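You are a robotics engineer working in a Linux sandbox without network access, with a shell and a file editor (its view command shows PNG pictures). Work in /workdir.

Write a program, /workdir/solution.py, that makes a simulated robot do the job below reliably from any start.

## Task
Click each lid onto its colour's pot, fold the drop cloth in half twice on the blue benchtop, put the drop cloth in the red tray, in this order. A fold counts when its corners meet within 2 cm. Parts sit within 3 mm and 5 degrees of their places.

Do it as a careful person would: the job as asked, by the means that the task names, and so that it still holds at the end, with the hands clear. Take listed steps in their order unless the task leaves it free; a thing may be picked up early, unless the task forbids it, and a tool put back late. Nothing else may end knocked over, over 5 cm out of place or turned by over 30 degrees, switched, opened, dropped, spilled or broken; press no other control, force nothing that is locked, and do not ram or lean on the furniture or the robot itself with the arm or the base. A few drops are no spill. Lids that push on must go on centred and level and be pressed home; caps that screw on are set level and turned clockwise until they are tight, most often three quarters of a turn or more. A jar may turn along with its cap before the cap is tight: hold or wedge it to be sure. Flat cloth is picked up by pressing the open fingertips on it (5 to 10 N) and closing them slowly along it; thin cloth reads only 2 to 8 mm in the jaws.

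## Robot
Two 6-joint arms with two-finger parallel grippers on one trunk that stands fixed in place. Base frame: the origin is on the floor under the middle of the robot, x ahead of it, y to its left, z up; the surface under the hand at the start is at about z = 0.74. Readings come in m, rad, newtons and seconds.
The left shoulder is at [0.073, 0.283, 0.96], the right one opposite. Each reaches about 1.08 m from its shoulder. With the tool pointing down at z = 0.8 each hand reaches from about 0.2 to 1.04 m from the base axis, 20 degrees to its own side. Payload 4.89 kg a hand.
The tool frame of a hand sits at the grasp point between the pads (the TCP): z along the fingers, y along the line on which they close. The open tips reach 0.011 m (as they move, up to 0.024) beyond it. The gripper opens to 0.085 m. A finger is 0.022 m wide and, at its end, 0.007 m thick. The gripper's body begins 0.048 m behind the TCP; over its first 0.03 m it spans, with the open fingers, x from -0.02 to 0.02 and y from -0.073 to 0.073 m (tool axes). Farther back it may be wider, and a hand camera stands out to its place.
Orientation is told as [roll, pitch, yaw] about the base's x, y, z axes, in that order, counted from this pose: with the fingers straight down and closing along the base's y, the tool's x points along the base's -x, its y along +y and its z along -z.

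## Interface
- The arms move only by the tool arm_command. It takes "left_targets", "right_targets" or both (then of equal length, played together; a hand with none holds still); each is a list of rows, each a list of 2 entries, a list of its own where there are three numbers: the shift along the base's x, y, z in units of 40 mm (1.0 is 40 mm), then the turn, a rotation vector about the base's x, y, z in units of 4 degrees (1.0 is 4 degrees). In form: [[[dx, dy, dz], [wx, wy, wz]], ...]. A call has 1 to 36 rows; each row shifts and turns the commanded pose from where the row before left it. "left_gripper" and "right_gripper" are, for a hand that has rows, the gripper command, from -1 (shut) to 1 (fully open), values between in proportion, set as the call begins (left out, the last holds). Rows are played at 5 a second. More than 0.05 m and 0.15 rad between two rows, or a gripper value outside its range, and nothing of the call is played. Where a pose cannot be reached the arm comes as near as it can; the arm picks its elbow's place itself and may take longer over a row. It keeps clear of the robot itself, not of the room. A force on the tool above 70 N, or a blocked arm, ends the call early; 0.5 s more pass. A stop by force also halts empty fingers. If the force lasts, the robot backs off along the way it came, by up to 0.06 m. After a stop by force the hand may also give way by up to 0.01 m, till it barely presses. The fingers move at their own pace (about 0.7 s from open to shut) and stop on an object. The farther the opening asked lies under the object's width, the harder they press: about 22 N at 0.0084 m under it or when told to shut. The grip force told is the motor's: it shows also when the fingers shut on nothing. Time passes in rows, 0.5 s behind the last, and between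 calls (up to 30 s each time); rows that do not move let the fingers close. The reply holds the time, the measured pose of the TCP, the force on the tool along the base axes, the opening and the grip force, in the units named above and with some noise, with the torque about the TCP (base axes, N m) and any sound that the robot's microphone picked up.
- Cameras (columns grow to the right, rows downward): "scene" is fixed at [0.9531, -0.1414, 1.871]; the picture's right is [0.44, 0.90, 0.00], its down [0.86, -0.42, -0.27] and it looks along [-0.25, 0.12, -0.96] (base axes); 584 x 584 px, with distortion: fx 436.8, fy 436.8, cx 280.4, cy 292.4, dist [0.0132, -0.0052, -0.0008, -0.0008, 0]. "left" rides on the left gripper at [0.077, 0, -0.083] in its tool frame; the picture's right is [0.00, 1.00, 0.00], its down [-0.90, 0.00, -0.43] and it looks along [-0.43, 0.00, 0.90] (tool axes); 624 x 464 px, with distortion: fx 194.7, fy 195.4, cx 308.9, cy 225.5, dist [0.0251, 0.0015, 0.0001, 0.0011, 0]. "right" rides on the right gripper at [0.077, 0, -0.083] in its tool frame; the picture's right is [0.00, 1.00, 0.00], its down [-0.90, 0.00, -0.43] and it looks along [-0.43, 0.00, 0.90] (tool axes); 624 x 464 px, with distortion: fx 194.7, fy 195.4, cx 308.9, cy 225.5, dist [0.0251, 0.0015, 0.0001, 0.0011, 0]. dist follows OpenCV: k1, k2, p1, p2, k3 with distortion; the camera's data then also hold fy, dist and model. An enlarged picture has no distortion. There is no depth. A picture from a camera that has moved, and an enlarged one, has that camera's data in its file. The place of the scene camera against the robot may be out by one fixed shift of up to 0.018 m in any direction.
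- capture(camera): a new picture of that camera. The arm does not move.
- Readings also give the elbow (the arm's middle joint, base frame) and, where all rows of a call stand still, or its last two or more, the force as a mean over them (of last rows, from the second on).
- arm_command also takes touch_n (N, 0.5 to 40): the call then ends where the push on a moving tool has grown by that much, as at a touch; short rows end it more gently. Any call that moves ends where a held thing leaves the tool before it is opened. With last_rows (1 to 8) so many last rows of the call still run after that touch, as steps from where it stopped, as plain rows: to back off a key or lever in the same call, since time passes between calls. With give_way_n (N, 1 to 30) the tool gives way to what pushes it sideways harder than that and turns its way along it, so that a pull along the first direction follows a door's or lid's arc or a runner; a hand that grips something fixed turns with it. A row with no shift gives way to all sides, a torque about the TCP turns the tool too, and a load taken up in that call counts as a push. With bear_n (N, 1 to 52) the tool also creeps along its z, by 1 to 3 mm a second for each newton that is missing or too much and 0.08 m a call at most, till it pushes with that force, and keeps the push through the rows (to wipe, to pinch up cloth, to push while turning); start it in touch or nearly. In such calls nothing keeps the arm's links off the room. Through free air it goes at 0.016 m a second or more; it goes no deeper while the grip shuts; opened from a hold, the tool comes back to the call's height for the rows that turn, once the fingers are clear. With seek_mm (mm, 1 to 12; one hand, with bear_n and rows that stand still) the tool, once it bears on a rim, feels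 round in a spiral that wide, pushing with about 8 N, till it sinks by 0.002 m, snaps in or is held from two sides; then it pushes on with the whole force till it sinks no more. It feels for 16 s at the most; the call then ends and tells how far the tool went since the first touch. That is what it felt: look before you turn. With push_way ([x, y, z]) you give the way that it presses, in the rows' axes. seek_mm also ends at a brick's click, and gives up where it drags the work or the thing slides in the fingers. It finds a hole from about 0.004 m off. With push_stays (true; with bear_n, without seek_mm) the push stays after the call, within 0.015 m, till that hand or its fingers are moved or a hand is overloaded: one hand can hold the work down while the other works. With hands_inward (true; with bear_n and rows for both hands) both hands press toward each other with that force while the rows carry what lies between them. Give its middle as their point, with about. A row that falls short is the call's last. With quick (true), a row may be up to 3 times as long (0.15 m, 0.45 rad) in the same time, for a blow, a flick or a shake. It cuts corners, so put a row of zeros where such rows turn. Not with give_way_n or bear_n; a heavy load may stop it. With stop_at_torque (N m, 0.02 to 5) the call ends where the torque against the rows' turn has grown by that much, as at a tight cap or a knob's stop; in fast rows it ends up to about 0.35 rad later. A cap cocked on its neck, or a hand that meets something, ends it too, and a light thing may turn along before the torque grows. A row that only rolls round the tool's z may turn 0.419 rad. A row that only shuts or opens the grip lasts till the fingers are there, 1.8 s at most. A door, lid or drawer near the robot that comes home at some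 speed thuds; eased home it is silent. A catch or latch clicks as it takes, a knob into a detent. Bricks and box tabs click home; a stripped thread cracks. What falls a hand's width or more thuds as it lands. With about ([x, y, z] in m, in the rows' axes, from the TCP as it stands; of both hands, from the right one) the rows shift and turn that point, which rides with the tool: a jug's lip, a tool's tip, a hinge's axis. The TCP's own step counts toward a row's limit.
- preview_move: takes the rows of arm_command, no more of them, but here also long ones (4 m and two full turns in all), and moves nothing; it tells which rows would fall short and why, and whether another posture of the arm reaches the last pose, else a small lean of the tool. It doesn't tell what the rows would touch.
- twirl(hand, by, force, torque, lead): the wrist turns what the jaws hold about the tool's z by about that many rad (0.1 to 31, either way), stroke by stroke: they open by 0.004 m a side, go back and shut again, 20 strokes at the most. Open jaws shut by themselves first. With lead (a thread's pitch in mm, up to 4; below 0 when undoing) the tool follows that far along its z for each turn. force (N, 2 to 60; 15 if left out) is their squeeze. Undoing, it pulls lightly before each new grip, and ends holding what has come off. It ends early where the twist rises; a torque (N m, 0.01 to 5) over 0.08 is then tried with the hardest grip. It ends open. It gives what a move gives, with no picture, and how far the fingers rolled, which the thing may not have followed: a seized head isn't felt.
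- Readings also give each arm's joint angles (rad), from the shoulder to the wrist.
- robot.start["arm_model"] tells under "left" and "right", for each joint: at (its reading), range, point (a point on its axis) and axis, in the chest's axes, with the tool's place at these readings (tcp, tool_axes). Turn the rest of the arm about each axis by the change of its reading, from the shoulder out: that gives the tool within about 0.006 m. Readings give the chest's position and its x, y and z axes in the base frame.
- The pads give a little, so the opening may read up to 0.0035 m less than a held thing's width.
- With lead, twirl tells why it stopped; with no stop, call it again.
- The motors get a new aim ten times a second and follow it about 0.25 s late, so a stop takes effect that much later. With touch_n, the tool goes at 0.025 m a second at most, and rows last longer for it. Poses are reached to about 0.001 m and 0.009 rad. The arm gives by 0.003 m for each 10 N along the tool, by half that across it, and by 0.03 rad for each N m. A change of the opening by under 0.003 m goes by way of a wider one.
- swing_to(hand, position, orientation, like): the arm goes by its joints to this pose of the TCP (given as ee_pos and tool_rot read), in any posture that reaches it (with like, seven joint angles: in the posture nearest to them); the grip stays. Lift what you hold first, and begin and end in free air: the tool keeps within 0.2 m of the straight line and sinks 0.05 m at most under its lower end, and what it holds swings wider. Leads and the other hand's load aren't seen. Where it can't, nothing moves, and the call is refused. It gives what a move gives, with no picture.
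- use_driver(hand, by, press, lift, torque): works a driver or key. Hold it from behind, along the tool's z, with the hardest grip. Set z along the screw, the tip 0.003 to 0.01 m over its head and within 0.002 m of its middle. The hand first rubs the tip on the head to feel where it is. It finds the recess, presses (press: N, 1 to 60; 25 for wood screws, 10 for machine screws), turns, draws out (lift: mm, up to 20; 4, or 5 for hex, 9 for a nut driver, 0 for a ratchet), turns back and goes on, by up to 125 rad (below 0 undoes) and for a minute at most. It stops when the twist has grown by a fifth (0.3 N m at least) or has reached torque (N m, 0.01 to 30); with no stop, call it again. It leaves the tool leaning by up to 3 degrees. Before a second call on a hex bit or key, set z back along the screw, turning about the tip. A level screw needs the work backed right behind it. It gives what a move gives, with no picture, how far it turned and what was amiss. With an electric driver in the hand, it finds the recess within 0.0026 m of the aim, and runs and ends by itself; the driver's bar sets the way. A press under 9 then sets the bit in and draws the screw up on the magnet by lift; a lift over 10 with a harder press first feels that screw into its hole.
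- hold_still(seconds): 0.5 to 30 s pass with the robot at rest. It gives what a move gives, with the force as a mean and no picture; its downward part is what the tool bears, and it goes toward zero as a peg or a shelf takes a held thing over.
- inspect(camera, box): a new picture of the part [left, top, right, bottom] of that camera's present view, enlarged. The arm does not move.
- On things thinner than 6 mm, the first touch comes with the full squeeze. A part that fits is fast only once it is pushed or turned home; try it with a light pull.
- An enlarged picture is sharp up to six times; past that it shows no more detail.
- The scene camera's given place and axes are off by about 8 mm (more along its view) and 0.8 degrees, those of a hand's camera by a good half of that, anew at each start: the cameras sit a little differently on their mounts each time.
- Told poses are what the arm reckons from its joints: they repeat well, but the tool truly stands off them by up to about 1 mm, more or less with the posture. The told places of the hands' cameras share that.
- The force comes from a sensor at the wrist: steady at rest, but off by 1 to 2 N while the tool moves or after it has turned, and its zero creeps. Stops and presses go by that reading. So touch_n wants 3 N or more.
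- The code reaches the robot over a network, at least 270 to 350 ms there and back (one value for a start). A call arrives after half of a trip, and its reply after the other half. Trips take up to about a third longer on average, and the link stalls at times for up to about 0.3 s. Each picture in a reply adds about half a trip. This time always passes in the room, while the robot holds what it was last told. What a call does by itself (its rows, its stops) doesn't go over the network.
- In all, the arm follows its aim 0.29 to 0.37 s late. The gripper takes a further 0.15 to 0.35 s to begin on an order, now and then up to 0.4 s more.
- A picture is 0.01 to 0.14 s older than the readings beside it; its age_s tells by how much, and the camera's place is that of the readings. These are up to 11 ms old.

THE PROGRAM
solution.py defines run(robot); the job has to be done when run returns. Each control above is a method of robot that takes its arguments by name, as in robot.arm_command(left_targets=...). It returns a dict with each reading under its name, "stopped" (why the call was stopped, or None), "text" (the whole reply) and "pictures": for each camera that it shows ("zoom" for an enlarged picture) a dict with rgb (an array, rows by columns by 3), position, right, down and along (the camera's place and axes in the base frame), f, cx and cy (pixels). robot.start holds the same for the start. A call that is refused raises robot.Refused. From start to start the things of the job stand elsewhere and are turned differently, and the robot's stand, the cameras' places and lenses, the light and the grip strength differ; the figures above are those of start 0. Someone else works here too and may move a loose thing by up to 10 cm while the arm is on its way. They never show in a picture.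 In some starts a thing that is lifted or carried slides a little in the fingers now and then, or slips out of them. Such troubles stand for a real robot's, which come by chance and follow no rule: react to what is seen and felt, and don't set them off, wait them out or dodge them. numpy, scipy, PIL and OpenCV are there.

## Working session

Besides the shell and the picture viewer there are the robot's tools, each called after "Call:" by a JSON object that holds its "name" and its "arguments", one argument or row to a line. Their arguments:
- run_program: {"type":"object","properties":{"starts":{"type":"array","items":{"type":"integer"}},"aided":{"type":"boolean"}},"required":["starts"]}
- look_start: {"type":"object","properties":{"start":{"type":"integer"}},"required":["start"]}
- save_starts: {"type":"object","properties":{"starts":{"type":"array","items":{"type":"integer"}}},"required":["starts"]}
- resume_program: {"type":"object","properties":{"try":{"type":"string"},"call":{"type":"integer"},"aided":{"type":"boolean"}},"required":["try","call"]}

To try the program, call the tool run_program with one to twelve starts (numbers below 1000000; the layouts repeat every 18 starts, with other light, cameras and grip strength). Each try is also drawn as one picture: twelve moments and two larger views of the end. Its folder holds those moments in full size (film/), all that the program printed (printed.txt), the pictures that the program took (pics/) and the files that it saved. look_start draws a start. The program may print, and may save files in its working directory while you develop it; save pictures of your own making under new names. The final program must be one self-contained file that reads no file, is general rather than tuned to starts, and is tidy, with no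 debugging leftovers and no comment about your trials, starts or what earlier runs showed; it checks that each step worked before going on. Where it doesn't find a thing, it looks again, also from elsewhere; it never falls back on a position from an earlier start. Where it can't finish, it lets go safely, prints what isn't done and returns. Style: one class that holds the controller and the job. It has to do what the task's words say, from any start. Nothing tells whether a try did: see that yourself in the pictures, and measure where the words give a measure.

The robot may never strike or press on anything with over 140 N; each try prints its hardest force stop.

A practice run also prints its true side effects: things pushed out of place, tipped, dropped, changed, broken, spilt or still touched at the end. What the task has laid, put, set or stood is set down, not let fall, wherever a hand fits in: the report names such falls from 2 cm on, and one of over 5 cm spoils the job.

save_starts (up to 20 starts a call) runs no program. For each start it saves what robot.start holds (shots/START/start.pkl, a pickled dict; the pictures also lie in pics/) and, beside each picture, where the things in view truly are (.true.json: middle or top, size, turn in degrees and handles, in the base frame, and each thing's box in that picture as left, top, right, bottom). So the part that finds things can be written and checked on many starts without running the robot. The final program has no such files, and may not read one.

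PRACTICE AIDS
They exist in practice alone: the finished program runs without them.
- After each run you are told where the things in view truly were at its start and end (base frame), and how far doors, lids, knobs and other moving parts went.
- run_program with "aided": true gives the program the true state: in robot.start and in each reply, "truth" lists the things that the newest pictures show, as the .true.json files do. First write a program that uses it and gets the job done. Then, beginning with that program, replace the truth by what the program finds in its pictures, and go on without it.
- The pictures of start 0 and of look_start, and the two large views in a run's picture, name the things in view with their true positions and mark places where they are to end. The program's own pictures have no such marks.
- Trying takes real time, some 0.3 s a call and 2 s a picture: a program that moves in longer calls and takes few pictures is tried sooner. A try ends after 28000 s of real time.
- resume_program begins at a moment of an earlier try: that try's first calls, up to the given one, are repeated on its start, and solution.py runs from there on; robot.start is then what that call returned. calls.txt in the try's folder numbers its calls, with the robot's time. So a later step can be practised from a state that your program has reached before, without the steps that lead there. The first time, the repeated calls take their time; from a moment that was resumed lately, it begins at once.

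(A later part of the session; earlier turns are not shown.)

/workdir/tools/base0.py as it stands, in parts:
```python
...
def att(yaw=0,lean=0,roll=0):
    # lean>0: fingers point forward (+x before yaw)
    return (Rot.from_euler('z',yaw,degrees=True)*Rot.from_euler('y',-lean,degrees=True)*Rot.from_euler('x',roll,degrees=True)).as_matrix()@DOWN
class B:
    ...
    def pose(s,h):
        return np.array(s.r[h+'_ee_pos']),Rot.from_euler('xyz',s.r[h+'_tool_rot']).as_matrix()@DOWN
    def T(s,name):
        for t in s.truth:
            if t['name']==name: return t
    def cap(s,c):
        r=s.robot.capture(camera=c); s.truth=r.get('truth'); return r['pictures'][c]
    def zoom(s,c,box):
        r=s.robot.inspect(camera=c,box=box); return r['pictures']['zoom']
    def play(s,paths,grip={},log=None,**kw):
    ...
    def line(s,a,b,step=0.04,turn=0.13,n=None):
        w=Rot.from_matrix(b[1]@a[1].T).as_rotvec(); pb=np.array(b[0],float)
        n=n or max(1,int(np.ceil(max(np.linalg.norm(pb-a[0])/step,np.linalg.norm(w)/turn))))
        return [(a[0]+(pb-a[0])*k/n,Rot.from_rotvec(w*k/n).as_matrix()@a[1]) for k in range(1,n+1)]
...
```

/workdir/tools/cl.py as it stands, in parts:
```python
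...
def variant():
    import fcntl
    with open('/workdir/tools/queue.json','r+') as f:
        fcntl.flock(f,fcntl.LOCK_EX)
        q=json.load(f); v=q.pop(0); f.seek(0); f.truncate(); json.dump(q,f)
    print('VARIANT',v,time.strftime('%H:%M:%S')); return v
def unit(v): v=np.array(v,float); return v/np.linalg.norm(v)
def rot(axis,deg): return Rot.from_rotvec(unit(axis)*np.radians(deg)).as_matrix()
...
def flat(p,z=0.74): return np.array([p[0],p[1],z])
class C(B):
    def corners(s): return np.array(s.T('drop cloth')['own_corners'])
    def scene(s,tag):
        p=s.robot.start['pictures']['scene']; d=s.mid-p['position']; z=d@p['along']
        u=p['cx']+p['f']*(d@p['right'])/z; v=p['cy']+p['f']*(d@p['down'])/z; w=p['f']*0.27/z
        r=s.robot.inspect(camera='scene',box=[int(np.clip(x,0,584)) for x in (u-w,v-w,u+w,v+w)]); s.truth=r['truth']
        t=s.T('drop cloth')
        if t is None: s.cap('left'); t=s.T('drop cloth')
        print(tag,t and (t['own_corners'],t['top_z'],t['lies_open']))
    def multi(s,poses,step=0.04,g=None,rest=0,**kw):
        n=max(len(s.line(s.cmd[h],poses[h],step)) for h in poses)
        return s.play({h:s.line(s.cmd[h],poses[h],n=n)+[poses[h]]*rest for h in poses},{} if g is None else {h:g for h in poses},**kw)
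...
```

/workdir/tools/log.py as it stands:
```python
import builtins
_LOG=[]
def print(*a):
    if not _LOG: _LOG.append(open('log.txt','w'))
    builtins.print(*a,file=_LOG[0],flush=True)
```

View /workdir/pics/a.png

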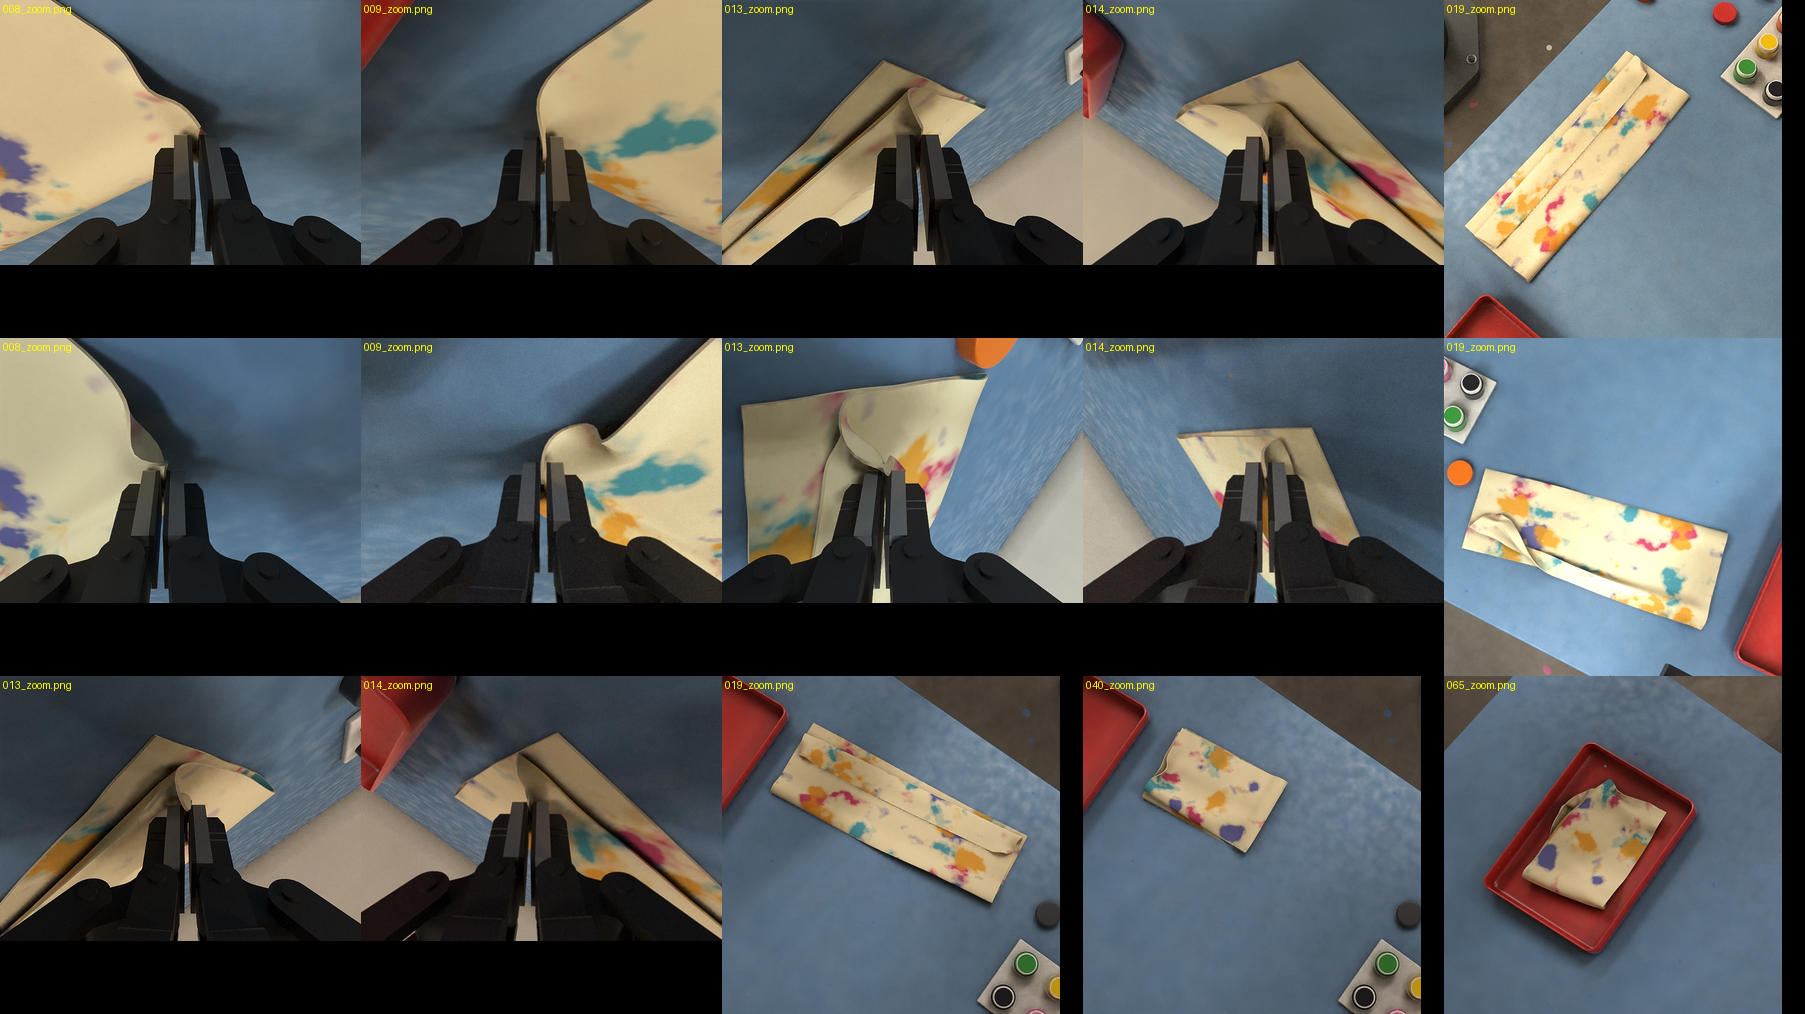

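```bash
cd /workdir; cat > tools/e7.py <<'EOF'
PT=np.array([0.008,0,0.0243])
def tcp(tip,R): return (np.array(tip)-R@PT,R)
def run(robot):
    V=variant(); b=C(robot); H=('left','right'); G=V.get; rng=np.random.default_rng(G('seed'))
    def look():
        for cam in ('right','left','scene'):
            b.cap(cam)
            if b.T('drop cloth'): return b.corners()
    c=look(); b.mid=mid=c.mean(0); c00=c
    iFL,iFR,iNL,iNR=[int(np.argmax((c[:,:2]-mid[:2])@s)) for s in ([1,1],[1,-1],[-1,1],[-1,-1])]
    tip=lambda h: b.pose(h)[0]+b.pose(h)[1]@PT
    def hold(H,n,g,**kw): b.play({h:[b.cmd[h]]*n for h in H},{} if g is None else {h:g for h in H},**kw)
    sg={'left':1,'right':-1}; iF={'left':iFL,'right':iFR}; iN={'left':iNL,'right':iNR}
    t0=time.time()
    while time.time()-t0<G('T',780):
        FL,FR,NL,NR=[flat(c[i]) for i in (iFL,iFR,iNL,iNR)]
        u=unit(FL+FR-NL-NR); v=np.cross(Z,u); yaw=np.degrees(np.arctan2(u[1],u[0]))
        f=float(rng.choice([5,9,14])); par={};P={};R0={}
        for h in H:
            q=par[h]=dict(ins=rng.uniform(0.012,0.036),out=rng.uniform(0.004,0.014),lat=rng.uniform(-0.008,0.014),roll=rng.uniform(-1,3),f=f,h=h,lean=G('lean',25),z0=c[iF[h]][2],W=np.linalg.norm(FL-FR))
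            d=unit(u+sg[h]*v); e=unit(u-sg[h]*v); q['op']=q['ins']+q['out']
            P[h]=flat(c[iF[h]])-(q['ins']-q['op']/2)*d+q['lat']*e
            R0[h]=rot(e,-sg[h]*q['roll'])@att(yaw-sg[h]*45,q['lean'])
        n=max(len(b.line(b.cmd[h],tcp(P[h]+0.03*Z,R0[h]))) for h in H)
        b.play({h:b.line(b.cmd[h],tcp(P[h]+0.03*Z,R0[h]),n=n)+[tcp(P[h]+z*Z,R0[h]) for z in (0.02,0.01,0.003,0.003)] for h in H},{h:par[h]['op'] for h in H})
        hold(H,3,None,bear_n=f,push_way=[0,0,-1],log='bear')
        hold(H,2,0.0005,bear_n=f,push_way=[0,0,-1],log='close')
        for h in H: b.cmd[h]=b.pose(h); par[h]['o0']=b.r[h+'_opening']
        b.multi({h:(b.cmd[h][0]+0.016*Z,R0[h]) for h in H},g=0,step=0.006,rest=1,log='lift')
        for h in H: b.cmd[h]=b.pose(h); par[h]['o1']=b.r[h+'_opening']; par[h]['g1']=b.r[h+'_finger_force']
        b.multi({h:(b.cmd[h][0]+0.03*Z-0.01*u,R0[h]) for h in H},step=0.012)
        c=look()
        for h in H:
            d=unit(u+sg[h]*v); e=unit(u-sg[h]*v)
            par[h]['rel']=np.round(1000*np.array([d,e,Z])@(c[iF[h]]-tip(h))).tolist(); par[h]['o2']=b.r[h+'_opening']; par[h]['top']=b.T('drop cloth')['top_z']-tip(h)[2]
            print('TRIAL',json.dumps(par[h]))
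        b.multi({h:tcp(P[h]+0.006*Z,R0[h]) for h in H},step=0.012)
        hold(H,1,0.04)
        b.multi({h:tcp(P[h]+0.035*Z,R0[h]) for h in H},step=0.015,rest=1)
        for h in H: b.cmd[h]=b.pose(h)
        c=look()
        if np.abs(c-c00)[[iNL,iNR]].max()>0.025:
            A={h:flat(c[iN[h]])+0.03*u-sg[h]*0.05*v for h in H}; D={h:flat(c00[iN[h]]-c[iN[h]],0)-0.03*u for h in H}
            b.multi({h:tcp(A[h]+0.03*Z,R0[h]) for h in H},g=0.01); b.multi({h:tcp(A[h]+0.003*Z,R0[h]) for h in H},step=0.012)
            hold(H,2,None,bear_n=4,push_way=[0,0,-1])
            b.multi({h:(b.cmd[h][0]+D[h],R0[h]) for h in H},step=0.008,bear_n=4,push_way=[0,0,-1],log='drag')
            for h in H: b.cmd[h]=b.pose(h)
            b.multi({h:(b.cmd[h][0]+0.04*Z,R0[h]) for h in H},step=0.02,rest=1)
            for h in H: b.cmd[h]=b.pose(h)
            c1=look(); print('DRAG',[(np.round(D[h][:2],3).tolist(),np.round(c1-c,3)[iN[h],:2].tolist()) for h in H]); c=c1
EOF
cat tools/log.py tools/base0.py tools/cl.py tools/e7.py > solution.py; cat > tools/queue.json <<'EOF'
[{"seed":1},{"seed":2},{"seed":3},{"seed":4},{"seed":5,"lean":10},{"seed":6,"lean":10}]
EOF
```

```text
(no output)
```

Call:
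{"name": "run_program", "arguments": {
  "starts": [1,19,13,31,12,8],
  "aided": true
}}

```text
start 1: the program ran to its end; ended at 198 s after 129 calls; force stops 0; side effects: none; picture: runs/010_start1/film.png
truly, at the start (base frame, m): red pot lid middle [0.741, 0.264, 0.746], turned 4.0 degrees; orange pot lid middle [0.611, 0.209, 0.746], turned -29.0 degrees; yellow pot lid middle [0.692, 0.331, 0.746], turned -31.0 degrees; green pot lid middle [0.667, 0.42, 0.746], turned -95.0 degrees; blue pot lid middle [0.74, 0.511, 0.746], turned -67.0 degrees; purple pot lid middle [0.765, 0.349, 0.746], turned -170.0 degrees; pink pot lid middle [0.822, 0.455, 0.746], turned 171.0 degrees; black pot lid middle [0.596, 0.325, 0.746], turned -121.0 degrees; drop cloth middle [0.79, -0.09, 0.741], its own corners [[0.638, 0.107, 0.741], [0.643, -0.29, 0.741], [0.94, -0.283, 0.741], [0.935, 0.105, 0.741]], 100% lying open; blue benchtop top [0.935, -0.05, 0.74], turned 0.0 degrees; cloth tray top [0.901, -0.447, 0.744], turned -88.0 degrees; paint pot set middle [0.865, 0.285, 0.758], turned -90.0 degrees; red tray middle [0.901, -0.447, 0.755], turned -88.0 degrees
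truly, at the end (base frame, m): red pot lid middle [0.741, 0.264, 0.746], turned 4.0 degrees; orange pot lid middle [0.611, 0.209, 0.746], turned -29.0 degrees; yellow pot lid middle [0.692, 0.331, 0.746], turned -31.0 degrees; green pot lid middle [0.667, 0.42, 0.746], turned -95.0 degrees; blue pot lid middle [0.74, 0.511, 0.746], turned -67.0 degrees; purple pot lid middle [0.765, 0.349, 0.746], turned -170.0 degrees; pink pot lid middle [0.822, 0.455, 0.746], turned 171.0 degrees; black pot lid middle [0.596, 0.325, 0.746], turned -121.0 degrees; drop cloth middle [0.761, -0.09, 0.741], its own corners [[0.611, 0.107, 0.741], [0.611, -0.289, 0.741], [0.905, -0.283, 0.748], [0.892, 0.085, 0.741]], 100% lying open; blue benchtop top [0.935, -0.05, 0.74], turned 0.0 degrees; cloth tray top [0.901, -0.447, 0.744], turned -88.0 degrees; paint pot set middle [0.865, 0.285, 0.758], turned -90.0 degrees; red tray middle [0.901, -0.447, 0.755], turned -88.0 degrees

start 19: the program ran to its end; ended at 206 s after 129 calls; force stops 0; side effects: none; picture: runs/010_start19/film.png
truly, at the start (base frame, m): red pot lid middle [0.741, 0.264, 0.746], turned 4.0 degrees; orange pot lid middle [0.611, 0.209, 0.746], turned -29.0 degrees; yellow pot lid middle [0.692, 0.331, 0.746], turned -31.0 degrees; green pot lid middle [0.667, 0.42, 0.746], turned -95.0 degrees; blue pot lid middle [0.74, 0.511, 0.746], turned -67.0 degrees; purple pot lid middle [0.765, 0.349, 0.746], turned -170.0 degrees; pink pot lid middle [0.822, 0.455, 0.746], turned 171.0 degrees; black pot lid middle [0.596, 0.325, 0.746], turned -121.0 degrees; drop cloth middle [0.79, -0.09, 0.741], its own corners [[0.638, 0.107, 0.741], [0.643, -0.29, 0.741], [0.94, -0.283, 0.741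], [0.935, 0.105, 0.741]], 100% lying open; blue benchtop top [0.935, -0.05, 0.74], turned 0.0 degrees; cloth tray top [0.901, -0.447, 0.744], turned -88.0 degrees; paint pot set middle [0.865, 0.285, 0.758], turned -90.0 degrees
truly, at the end (base frame, m): red pot lid middle [0.741, 0.264, 0.746], turned 4.0 degrees; orange pot lid middle [0.611, 0.209, 0.746], turned -29.0 degrees; yellow pot lid middle [0.692, 0.331, 0.746], turned -31.0 degrees; green pot lid middle [0.667, 0.42, 0.746], turned -95.0 degrees; blue pot lid middle [0.74, 0.511, 0.746], turned -67.0 degrees; purple pot lid middle [0.765, 0.349, 0.746], turned -170.0 degrees; pink pot lid middle [0.822, 0.455, 0.746], turned 171.0 degrees; black pot lid middle [0.596, 0.325, 0.746], turned -121.0 degrees; drop cloth middle [0.761, -0.09, 0.741], its own corners [[0.611, 0.108, 0.741], [0.612, -0.289, 0.741], [0.906, -0.283, 0.749], [0.901, 0.096, 0.741]], 100% lying open; blue benchtop top [0.935, -0.05, 0.74], turned 0.0 degrees; cloth tray top [0.901, -0.447, 0.744], turned -88.0 degrees; paint pot set middle [0.865, 0.285, 0.758], turned -90.0 degrees; red tray middle [0.901, -0.447, 0.755], turned -88.0 degrees

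start 13: the program ran to its end; ended at 218 s after 129 calls; force stops 0; side effects: none; picture: runs/010_start13/film.png
truly, at the start (base frame, m): red pot lid middle [0.615, 0.26, 0.746], turned -79.0 degrees; orange pot lid middle [0.63, 0.364, 0.746], turned -10.0 degrees; yellow pot lid middle [0.632, 0.433, 0.746], turned 131.0 degrees; green pot lid middle [0.631, 0.529, 0.746], turned 51.0 degrees; blue pot lid middle [0.739, 0.294, 0.746], turned -99.0 degrees; purple pot lid middle [0.707, 0.2, 0.746], turned 118.0 degrees; pink pot lid middle [0.727, 0.376, 0.746], turned -140.0 degrees; black pot lid middle [0.775, 0.532, 0.746], turned 120.0 degrees; drop cloth middle [0.786, -0.043, 0.741], its own corners [[0.622, 0.144, 0.741], [0.652, -0.252, 0.741], [0.948, -0.227, 0.741], [0.919, 0.16, 0.741]], 100% lying open; blue benchtop top [0.935, 0.0, 0.74], turned 0.0 degrees; cloth tray top [0.896, -0.389, 0.744], turned -111.0 degrees; paint pot set middle [0.865, 0.335, 0.758], turned -90.0 degrees
truly, at the end (base frame, m): red pot lid middle [0.615, 0.26, 0.746], turned -79.0 degrees; orange pot lid middle [0.63, 0.364, 0.746], turned -10.0 degrees; yellow pot lid middle [0.632, 0.433, 0.746], turned 131.0 degrees; green pot lid middle [0.631, 0.529, 0.746], turned 51.0 degrees; blue pot lid middle [0.739, 0.294, 0.746], turned -99.0 degrees; purple pot lid middle [0.707, 0.2, 0.746], turned 118.0 degrees; pink pot lid middle [0.727, 0.376, 0.746], turned -140.0 degrees; black pot lid middle [0.775, 0.532, 0.746], turned 120.0 degrees; drop cloth middle [0.768, -0.037, 0.741], its own corners [[0.603, 0.15, 0.741], [0.636, -0.246, 0.741], [0.93, -0.22, 0.741], [0.887, 0.15, 0.741]], 99% lying open; blue benchtop top [0.935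, 0.0, 0.74], turned 0.0 degrees; cloth tray top [0.896, -0.389, 0.744], turned -111.0 degrees; red tray middle [0.896, -0.389, 0.755], turned -111.0 degrees; paint pot set middle [0.865, 0.335, 0.758], turned -90.0 degrees

start 31: the program ran to its end; ended at 198 s after 119 calls; force stops 0; side effects: none; picture: runs/010_start31/film.png
truly, at the start (base frame, m): red pot lid middle [0.615, 0.26, 0.746], turned -79.0 degrees; orange pot lid middle [0.63, 0.364, 0.746], turned -10.0 degrees; yellow pot lid middle [0.632, 0.433, 0.746], turned 131.0 degrees; green pot lid middle [0.631, 0.529, 0.746], turned 51.0 degrees; blue pot lid middle [0.739, 0.294, 0.746], turned -99.0 degrees; purple pot lid middle [0.707, 0.2, 0.746], turned 118.0 degrees; pink pot lid middle [0.727, 0.376, 0.746], turned -140.0 degrees; black pot lid middle [0.775, 0.532, 0.746], turned 120.0 degrees; drop cloth middle [0.786, -0.043, 0.741], its own corners [[0.622, 0.144, 0.741], [0.652, -0.252, 0.741], [0.948, -0.227, 0.741], [0.919, 0.16, 0.741]], 100% lying open; blue benchtop top [0.935, 0.0, 0.74], turned 0.0 degrees; cloth tray top [0.896, -0.389, 0.744], turned -111.0 degrees; paint pot set middle [0.865, 0.335, 0.758], turned -90.0 degrees
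truly, at the end (base frame, m): red pot lid middle [0.615, 0.26, 0.746], turned -79.0 degrees; orange pot lid middle [0.63, 0.364, 0.746], turned -10.0 degrees; yellow pot lid middle [0.632, 0.433, 0.746], turned 131.0 degrees; green pot lid middle [0.631, 0.529, 0.746], turned 51.0 degrees; blue pot lid middle [0.739, 0.294, 0.746], turned -99.0 degrees; purple pot lid middle [0.707, 0.2, 0.746], turned 118.0 degrees; pink pot lid middle [0.727, 0.376, 0.746], turned -140.0 degrees; black pot lid middle [0.775, 0.532, 0.746], turned 120.0 degrees; drop cloth middle [0.756, -0.044, 0.741], its own corners [[0.593, 0.144, 0.741], [0.623, -0.254, 0.741], [0.916, -0.224, 0.746], [0.874, 0.145, 0.754]], 100% lying open; blue benchtop top [0.935, 0.0, 0.74], turned 0.0 degrees; cloth tray top [0.896, -0.389, 0.744], turned -111.0 degrees; red tray middle [0.896, -0.389, 0.755], turned -111.0 degrees; paint pot set middle [0.865, 0.335, 0.758], turned -90.0 degrees

start 12: the program ran to its end; ended at 194 s after 119 calls; force stops 0; side effects: none; picture: runs/010_start12/film.png
truly, at the start (base frame, m): red pot lid middle [0.695, 0.322, 0.746], turned -108.0 degrees; orange pot lid middle [0.636, 0.142, 0.746], turned -159.0 degrees; yellow pot lid middle [0.665, 0.409, 0.746], turned -71.0 degrees; green pot lid middle [0.711, 0.251, 0.746], turned -22.0 degrees; blue pot lid middle [0.634, 0.214, 0.746], turned 66.0 degrees; purple pot lid middle [0.71, 0.105, 0.746], turned -48.0 degrees; pink pot lid middle [0.93, 0.445, 0.746], turned 13.0 degrees; black pot lid middle [0.63, 0.28, 0.746], turned -4.0 degrees; drop cloth middle [0.764, -0.133, 0.741], its own corners [[0.592, 0.047, 0.741], [0.639, -0.348, 0.741], [0.934, -0.309, 0.741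], [0.887, 0.076, 0.741]], 100% lying open; blue benchtop top [0.935, -0.1, 0.74], turned 0.0 degrees; cloth tray top [0.875, -0.538, 0.744], turned -99.0 degrees; paint pot set middle [0.865, 0.235, 0.758], turned -90.0 degrees
truly, at the end (base frame, m): red pot lid middle [0.695, 0.322, 0.746], turned -108.0 degrees; orange pot lid middle [0.636, 0.142, 0.746], turned -159.0 degrees; yellow pot lid middle [0.665, 0.409, 0.746], turned -71.0 degrees; green pot lid middle [0.711, 0.251, 0.746], turned -22.0 degrees; blue pot lid middle [0.634, 0.214, 0.746], turned 66.0 degrees; purple pot lid middle [0.71, 0.109, 0.746], turned -43.0 degrees; pink pot lid middle [0.93, 0.445, 0.746], turned 13.0 degrees; black pot lid middle [0.63, 0.28, 0.746], turned -4.0 degrees; drop cloth middle [0.736, -0.134, 0.741], its own corners [[0.566, 0.045, 0.74], [0.609, -0.349, 0.741], [0.9, -0.312, 0.754], [0.854, 0.068, 0.747]], 100% lying open; blue benchtop top [0.935, -0.1, 0.74], turned 0.0 degrees; cloth tray top [0.875, -0.538, 0.744], turned -99.0 degrees; red tray middle [0.875, -0.538, 0.755], turned -99.0 degrees; paint pot set middle [0.865, 0.235, 0.758], turned -90.0 degrees

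start 8: the program ran to its end; ended at 185 s after 119 calls; force stops 0; side effects: none; picture: runs/010_start8/film.png
truly, at the start (base frame, m): red pot lid middle [0.75, 0.335, 0.746], turned 8.0 degrees; orange pot lid middle [0.667, 0.346, 0.746], turned 110.0 degrees; yellow pot lid middle [0.639, 0.487, 0.746], turned -50.0 degrees; green pot lid middle [0.744, 0.454, 0.746], turned 30.0 degrees; blue pot lid middle [0.719, 0.536, 0.746], turned 115.0 degrees; purple pot lid middle [0.684, 0.255, 0.746], turned 57.0 degrees; pink pot lid middle [0.924, 0.596, 0.746], turned 174.0 degrees; black pot lid middle [0.599, 0.23, 0.746], turned 4.0 degrees; drop cloth middle [0.764, 0.006, 0.741], its own corners [[0.602, 0.194, 0.741], [0.628, -0.202, 0.741], [0.925, -0.178, 0.741], [0.898, 0.208, 0.741]], 100% lying open; blue benchtop top [0.935, 0.05, 0.74], turned 0.0 degrees; cloth tray top [0.785, -0.374, 0.744], turned -104.0 degrees; paint pot set middle [0.865, 0.385, 0.758], turned -90.0 degrees; red tray middle [0.785, -0.374, 0.755], turned -104.0 degrees
truly, at the end (base frame, m): red pot lid middle [0.75, 0.335, 0.746], turned 8.0 degrees; orange pot lid middle [0.667, 0.346, 0.746], turned 110.0 degrees; yellow pot lid middle [0.639, 0.487, 0.746], turned -50.0 degrees; green pot lid middle [0.744, 0.454, 0.746], turned 30.0 degrees; blue pot lid middle [0.719, 0.536, 0.746], turned 115.0 degrees; purple pot lid middle [0.684, 0.255, 0.746], turned 57.0 degrees; pink pot lid middle [0.924, 0.596, 0.746], turned 174.0 degrees; black pot lid middle [0.599, 0.23, 0.746], turned 4.0 degrees; drop cloth middle [0.734, 0.002, 0.741], its own corners [[0.575, 0.194, 0.741], [0.594, -0.201, 0.741], [0.884, -0.185, 0.753], [0.846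, 0.176, 0.741]], 99% lying open; blue benchtop top [0.935, 0.05, 0.74], turned 0.0 degrees; cloth tray top [0.785, -0.374, 0.744], turned -104.0 degrees; red tray middle [0.785, -0.374, 0.755], turned -104.0 degrees; paint pot set middle [0.865, 0.385, 0.758], turned -90.0 degrees
```

```bash
cd /workdir; grep -h DRAG runs/010_*/log.txt | head -5; cat > /tmp/an.py <<'EOF'
import json,glob,numpy as np
T=[dict(json.loads(l[6:]),run=f) for f in glob.glob('runs/010_*/log.txt') for l in open(f) if l.startswith('TRIAL')]
print(len(T)); T=[t for t in T if t['z0']<0.743]; print(len(T))
ok=np.array([t['o2']>0.0005 and t['rel'][2]>-18 for t in T])
for k,bins in (('ins',[.012,.016,.02,.024,.028,.032,.036]),('out',[.004,.007,.01,.014]),('lat',[-.008,-.002,.003,.008,.014]),('roll',[-1,0,1,2,3]),('f',[4,6,10,15]),('lean',[5,15,30])):
    x=np.array([t[k] for t in T]); print(k,[(a,'%d/%d'%(ok[(x>=a)&(x<b)].sum(),((x>=a)&(x<b)).sum())) for a,b in zip(bins,bins[1:])])
for t in sorted([t for t,o in zip(T,ok) if o],key=lambda t:t['ins'])[::2]: print(t['h'][0],'ins %.0f lat %.0f f %d lean %d'%(t['ins']*1e3,t['lat']*1e3,t['f'],t['lean']),t['o2'],t['g1'],t['rel'],'%.0f'%(t['top']*1e3))
EOF
python3 /tmp/an.py
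```

```text
DRAG [([-0.053, -0.011], [-0.051, -0.01]), ([-0.057, -0.011], [-0.057, -0.011])]
DRAG [([-0.05, -0.009], [-0.049, -0.008]), ([-0.057, -0.008], [-0.057, -0.007])]
DRAG [([-0.046, 0.005], [-0.043, 0.005]), ([-0.066, 0.007], [-0.068, 0.008])]
DRAG [([-0.048, -0.012], [-0.047, -0.012]), ([-0.056, -0.013], [-0.049, -0.012])]
DRAG [([-0.033, -0.027], [-0.031, -0.025]), ([-0.05, -0.031], [-0.047, -0.027])]
126
91
ins [(0.012, '5/8'), (0.016, '16/21'), (0.02, '11/15'), (0.024, '14/18'), (0.028, '12/14'), (0.032, '12/15')]
out [(0.004, '20/23'), (0.007, '18/25'), (0.01, '32/43')]
lat [(-0.008, '16/22'), (-0.002, '17/21'), (0.003, '18/24'), (0.008, '19/24')]
roll [(-1, '21/25'), (0, '20/25'), (1, '15/22'), (2, '14/19')]
f [(4, '20/26'), (6, '26/30'), (10, '24/35')]
lean [(5, '24/29'), (15, '46/62')]
l ins 12 lat -6 f 5 lean 25 0.0023 21.9 [2.0, 5.0, -2.0] 18
l ins 15 lat -5 f 5 lean 10 0.002 24.7 [0.0, 4.0, 1.0] 11
l ins 15 lat 11 f 9 lean 10 0.0016 25.8 [1.0, -11.0, 0.0] 15
l ins 16 lat 8 f 9 lean 25 0.0016 38.2 [1.0, -7.0, -1.0] 8
l ins 17 lat 10 f 5 lean 10 0.0019 30.5 [2.0, -13.0, -1.0] 11
r ins 17 lat 9 f 5 lean 25 0.0016 36.8 [1.0, -14.0, -3.0] 11
l ins 17 lat 11 f 9 lean 10 0.0016 30.4 [1.0, -13.0, -0.0] 10
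l ins 18 lat 5 f 14 lean 25 0.0012 37.6 [1.0, -3.0, -2.0] 7
l ins 19 lat 6 f 14 lean 25 0.0015 22.1 [-5.0, -5.0, -13.0] 7
l ins 20 lat -8 f 9 lean 10 0.0026 30.6 [1.0, 12.0, -0.0] 18
l ins 20 lat -1 f 14 lean 10 0.0019 30.9 [1.0, 3.0, 1.0] 14
l ins 21 lat 1 f 14 lean 10 0.0019 30.5 [1.0, 7.0, 1.0] 13
l ins 21 lat -0 f 14 lean 25 0.0021 21.8 [1.0, 2.0, -2.0] 11
r ins 22 lat 1 f 9 lean 25 0.0015 22.7 [-0.0, -0.0, 1.0] 14
l ins 23 lat -6 f 14 lean 25 0.0023 21.6 [1.0, 7.0, -1.0] 12
l ins 24 lat -1 f 9 lean 25 0.0023 22.0 [2.0, 4.0, -0.0] 15
l ins 24 lat -0 f 14 lean 25 0.002 38.6 [0.0, 4.0, 4.0] 16
l ins 25 lat -2 f 5 lean 10 0.002 24.7 [0.0, 5.0, 6.0] 17
l ins 25 lat 2 f 14 lean 25 0.002 37.5 [1.0, -3.0, -0.0] 10
l ins 26 lat -7 f 9 lean 25 0.0024 38.1 [1.0, 8.0, -2.0] 10
l ins 27 lat 13 f 9 lean 25 0.0016 21.7 [2.0, -11.0, 0.0] 14
l ins 27 lat 8 f 14 lean 25 0.0015 37.3 [1.0, -8.0, 2.0] 13
l ins 28 lat -5 f 5 lean 25 0.0016 21.9 [13.0, 2.0, -7.0] 7
l ins 28 lat 4 f 9 lean 10 0.0026 30.5 [1.0, -3.0, -0.0] 14
l ins 29 lat -8 f 5 lean 25 0.0015 38.0 [0.0, 8.0, 0.0] 9
l ins 29 lat 8 f 14 lean 25 0.0024 37.5 [1.0, -9.0, -1.0] 10
r ins 29 lat 13 f 5 lean 10 0.0016 30.5 [-0.0, -4.0, 10.0] 10
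r ins 30 lat 10 f 9 lean 25 0.0015 22.5 [-0.0, -3.0, 8.0] 17
r ins 31 lat 0 f 14 lean 25 0.0015 37.7 [0.0, -1.0, -0.0] 18
l ins 32 lat 6 f 5 lean 10 0.002 23.9 [0.0, -6.0, 0.0] 12
r ins 33 lat 7 f 9 lean 10 0.0016 30.8 [1.0, -6.0, -1.0] 13
l ins 34 lat 10 f 5 lean 25 0.0016 37.5 [0.0, -3.0, -1.0] 9
l ins 34 lat -6 f 14 lean 25 0.002 37.6 [1.0, 13.0, 0.0] 11
l ins 34 lat 7 f 5 lean 25 0.002 37.4 [0.0, -1.0, -0.0] 12
r ins 35 lat 0 f 5 lean 25 0.002 37.5 [1.0, 2.0, 3.0] 11
```

```bash
cd /workdir; sed -i '$d' /tmp/an.py; cat >> /tmp/an.py <<'EOF'
for h in ('left','right'): print(h,sum(o for t,o in zip(T,ok) if t['h']==h),sum(t['h']==h for t in T))
for t in sorted([t for t,o in zip(T,ok) if not o],key=lambda t:t['h']): print(t['run'][14:16],t['h'][0],'ins %.0f out %.0f lat %.0f f %d roll %.1f W %.0f'%(t['ins']*1e3,t['out']*1e3,t['lat']*1e3,t['f'],t['roll'],t['W']*1e3),t['o0'],t['o1'],t['o2'],t['rel'])
EOF
python3 /tmp/an.py | tail -n +9
cat > tools/e8.py <<'EOF'
PT=np.array([0.008,0,0.0243])
def tcp(tip,R): return (np.array(tip)-R@PT,R)
def run(robot):
    V=variant(); b=C(robot); H=('left','right'); G=V.get
    def look():
        for cam in ('right','left','scene'):
            b.cap(cam)
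            if b.T('drop cloth'): return b.corners()
    c=b.corners(); b.mid=mid=c.mean(0)
    iFL,iFR,iNL,iNR=[int(np.argmax((c[:,:2]-mid[:2])@s)) for s in ([1,1],[1,-1],[-1,1],[-1,-1])]
    FL,FR,NL,NR=[flat(c[i]) for i in (iFL,iFR,iNL,iNR)]
    u=unit(FL+FR-NL-NR); v=np.cross(Z,u); yaw=np.degrees(np.arctan2(u[1],u[0]))
    tip=lambda h: b.pose(h)[0]+b.pose(h)[1]@PT
    def hold(H,n,g,**kw): b.play({h:[b.cmd[h]]*n for h in H},{} if g is None else {h:g for h in H},**kw)
    def pinch(P,R0,op,f,z=0.004):
        H=list(P)
        b.multi({h:tcp(P[h]+0.04*Z,R0[h]) for h in H},g=op)
        b.multi({h:tcp(P[h]+z*Z,R0[h]) for h in H},step=0.015,rest=1,log='above')
        hold(H,3,None,bear_n=f,push_way=[0,0,-1],log='bear')
        hold(H,2,0.0005,bear_n=f,push_way=[0,0,-1],log='close')
        for h in H: b.cmd[h]=b.pose(h)
        b.multi({h:(b.cmd[h][0]+0.012*Z,R0[h]) for h in H},g=0,step=0.005,rest=1,log='lift')
        for h in H: b.cmd[h]=b.pose(h)
        print('GRIP',[(h,b.r[h+'_opening'],b.r[h+'_finger_force']) for h in H])
        return [h for h in H if b.r[h+'_opening']<0.0005]
    def gaps(tag,c,pairs): print('GAP',tag,[np.round(1000*np.array([u,v,Z])@(c[i]-c[j])).astype(int).tolist() for i,j in pairs],b.T('drop cloth')['top_z'],b.T('drop cloth')['lies_open'],time.strftime('%H:%M:%S'))
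    sg={'left':1,'right':-1}; iF={'left':iFL,'right':iFR}; iN={'left':iNL,'right':iNR}
    def rel(tag): print('REL',tag,[np.round(1000*np.array([u,sg[h]*v,Z])@(c[iF[h]]-tip(h))).astype(int).tolist() for h in H],'D %.0f'%(1000*np.linalg.norm(tip('left')-tip('right'))),'T %.1f'%((np.array(b.r['right_force'])-b.r['left_force'])@v/2))
    ins=G('in',0.022); op=ins+0.007; lat=G('lat',0.004)
    R0={h:att(yaw-sg[h]*45,G('lean',20)) for h in H}
    R1={h:rot(v,-G('end',45))@att(yaw-sg[h]*G('phi1',90),G('lean1',20)) for h in H}
    todo=H
    for k in range(5):
        todo=pinch({h:flat(c[iF[h]])-(ins-op/2)*unit(u+sg[h]*v)+lat*unit(u-sg[h]*v) for h in todo},R0,op,G('f',8)); c=look()
        if not todo: break
    else: return
    rel('pinch')
    P={h:flat(tip(h)) for h in H}; M=flat((c[iNL]+c[iNR])/2); D=np.linalg.norm(P['left']-P['right'])
    v=unit(flat(c[iNL])-flat(c[iNR])); u=np.cross(v,Z)
    Q={h:M+G('e',0.008)*u+sg[h]*D/2*v for h in H}
    def at(h,t,w):
        L=np.linalg.norm(Q[h]-P[h]); r=Rot.from_matrix(R1[h]@R0[h].T).as_rotvec()
        return tcp(P[h]+sg[h]*v*w+(Q[h]-P[h])*(0.5*(1-np.cos(t*np.pi))/2+0.5*t)+Z*(0.01+(0.018-0.01)*t+G('hgt',0.42)*L*np.sin(t*np.pi)),Rot.from_rotvec(r*min(1,t/0.5)).as_matrix()@R0[h])
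    w=-0.004
    b.play({h:[at(h,t,w) for t in np.linspace(0,0.25,9)[1:]]+[at(h,0.25,w)]*2 for h in H}); c=look(); rel('up')
    if G('tense',1):
        T0=(np.array(b.r['right_force'])-b.r['left_force'])@v/2; tr=[]
        for k in range(8):
            w+=0.002; b.play({h:[at(h,0.25,w)]*3 for h in H})
            T=(np.array(b.r['right_force'])-b.r['left_force'])@v/2-T0; tr.append(round(T,1))
            if T>1.5: break
        print('REL tension',tr); w-=G('slack',0.001)
    b.play({h:[at(h,t,w) for t in np.linspace(0.25,0.6,9)[1:]] for h in H})
    for h in H: b.zoom(h,[165,115,455,345])
    b.play({h:[at(h,t,w) for t in np.linspace(0.6,1,12)[1:]] for h in H}); c=look(); rel('down')
    for h in H: b.zoom(h,[215,165,405,335])
    hold(H,1,0.02,log='open')
    b.multi({h:(b.cmd[h][0]-0.06*R1[h][:,2]+0.02*Z,R1[h]) for h in H},step=0.012,rest=2)
    b.scene('end'); c=look(); gaps('1',c,[(iFL,iNL),(iFR,iNR)])
EOF
cat tools/log.py tools/base0.py tools/cl.py tools/e8.py > solution.py; cat > tools/queue.json <<'EOF'
[{},{"phi1":45,"lean1":0},{"in":0.032},{"in":0.032,"lat":0.01},{"slack":0.012},{"in":0.018,"lat":0.008,"end":30},{"in":0.032,"lat":0.01,"slack":0.012},{"lean":5,"lean1":35,"in":0.028}]
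EOF
```

```text
left 51 53
right 19 38
13 l ins 24 out 14 lat -6 f 14 roll 1.4 W 388 0.0 0.0 0.0 [18.0, 21.0, -37.0]
1/ l ins 19 out 12 lat -6 f 14 roll 1.4 W 388 0.0 0.0 0.0 [21.0, 16.0, -36.0]
13 r ins 21 out 12 lat -4 f 14 roll 2.5 W 388 0.0 0.0 0.0 [18.0, 19.0, -37.0]
13 r ins 14 out 8 lat 3 f 9 roll -0.6 W 368 0.0 0.0 0.0 [19.0, 17.0, -41.0]
19 r ins 21 out 8 lat -7 f 14 roll -0.8 W 388 0.0 0.0 0.0 [20.0, 32.0, -37.0]
19 r ins 35 out 13 lat 11 f 14 roll 0.6 W 382 0.0 0.0 0.0 [23.0, 19.0, -36.0]
19 r ins 15 out 11 lat 6 f 14 roll 0.5 W 375 0.0 0.0 0.0 [18.0, 20.0, -37.0]
12 r ins 22 out 9 lat -4 f 14 roll 1.9 W 388 0.0 0.0 0.0 [16.0, 26.0, -39.0]
12 r ins 26 out 11 lat 13 f 5 roll 0.1 W 384 0.0 0.0 0.0 [20.0, 8.0, -46.0]
12 r ins 19 out 7 lat 12 f 5 roll 1.3 W 387 0.0 0.0 0.0 [15.0, 2.0, -45.0]
12 r ins 21 out 5 lat 7 f 9 roll 2.7 W 385 0.0 0.0 0.0 [18.0, 17.0, -44.0]
12 r ins 17 out 12 lat 6 f 14 roll 1.7 W 381 0.0 0.0 0.0 [16.0, 16.0, -40.0]
12 r ins 14 out 12 lat 1 f 5 roll 0.9 W 381 0.0 0.0 0.0 [11.0, 24.0, -46.0]
12 r ins 25 out 8 lat 5 f 9 roll -0.2 W 381 0.0 0.0 0.0 [19.0, 19.0, -45.0]
12 r ins 34 out 6 lat 11 f 5 roll -0.3 W 376 0.0 0.0 0.0 [26.0, 16.0, -46.0]
1/ r ins 29 out 6 lat -7 f 14 roll 0.1 W 388 0.0 0.0 0.0 [21.0, 22.0, -38.0]
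1/ r ins 28 out 8 lat 6 f 5 roll 2.9 W 390 0.0 0.0 0.0 [19.0, 20.0, -40.0]
1/ r ins 33 out 12 lat -1 f 14 roll 2.7 W 387 0.0013 0.0 0.0 [22.0, 31.0, -35.0]
1/ r ins 17 out 13 lat 7 f 14 roll 2.4 W 377 0.0005 0.0005 0.0005 [-0.0, -8.0, -1.0]
31 r ins 27 out 11 lat -1 f 9 roll 1.7 W 388 0.0008 0.0004 0.0004 [1.0, 3.0, 1.0]
31 r ins 16 out 9 lat 9 f 5 roll 1.2 W 383 0.0 0.0 0.0 [16.0, 9.0, -43.0]
```

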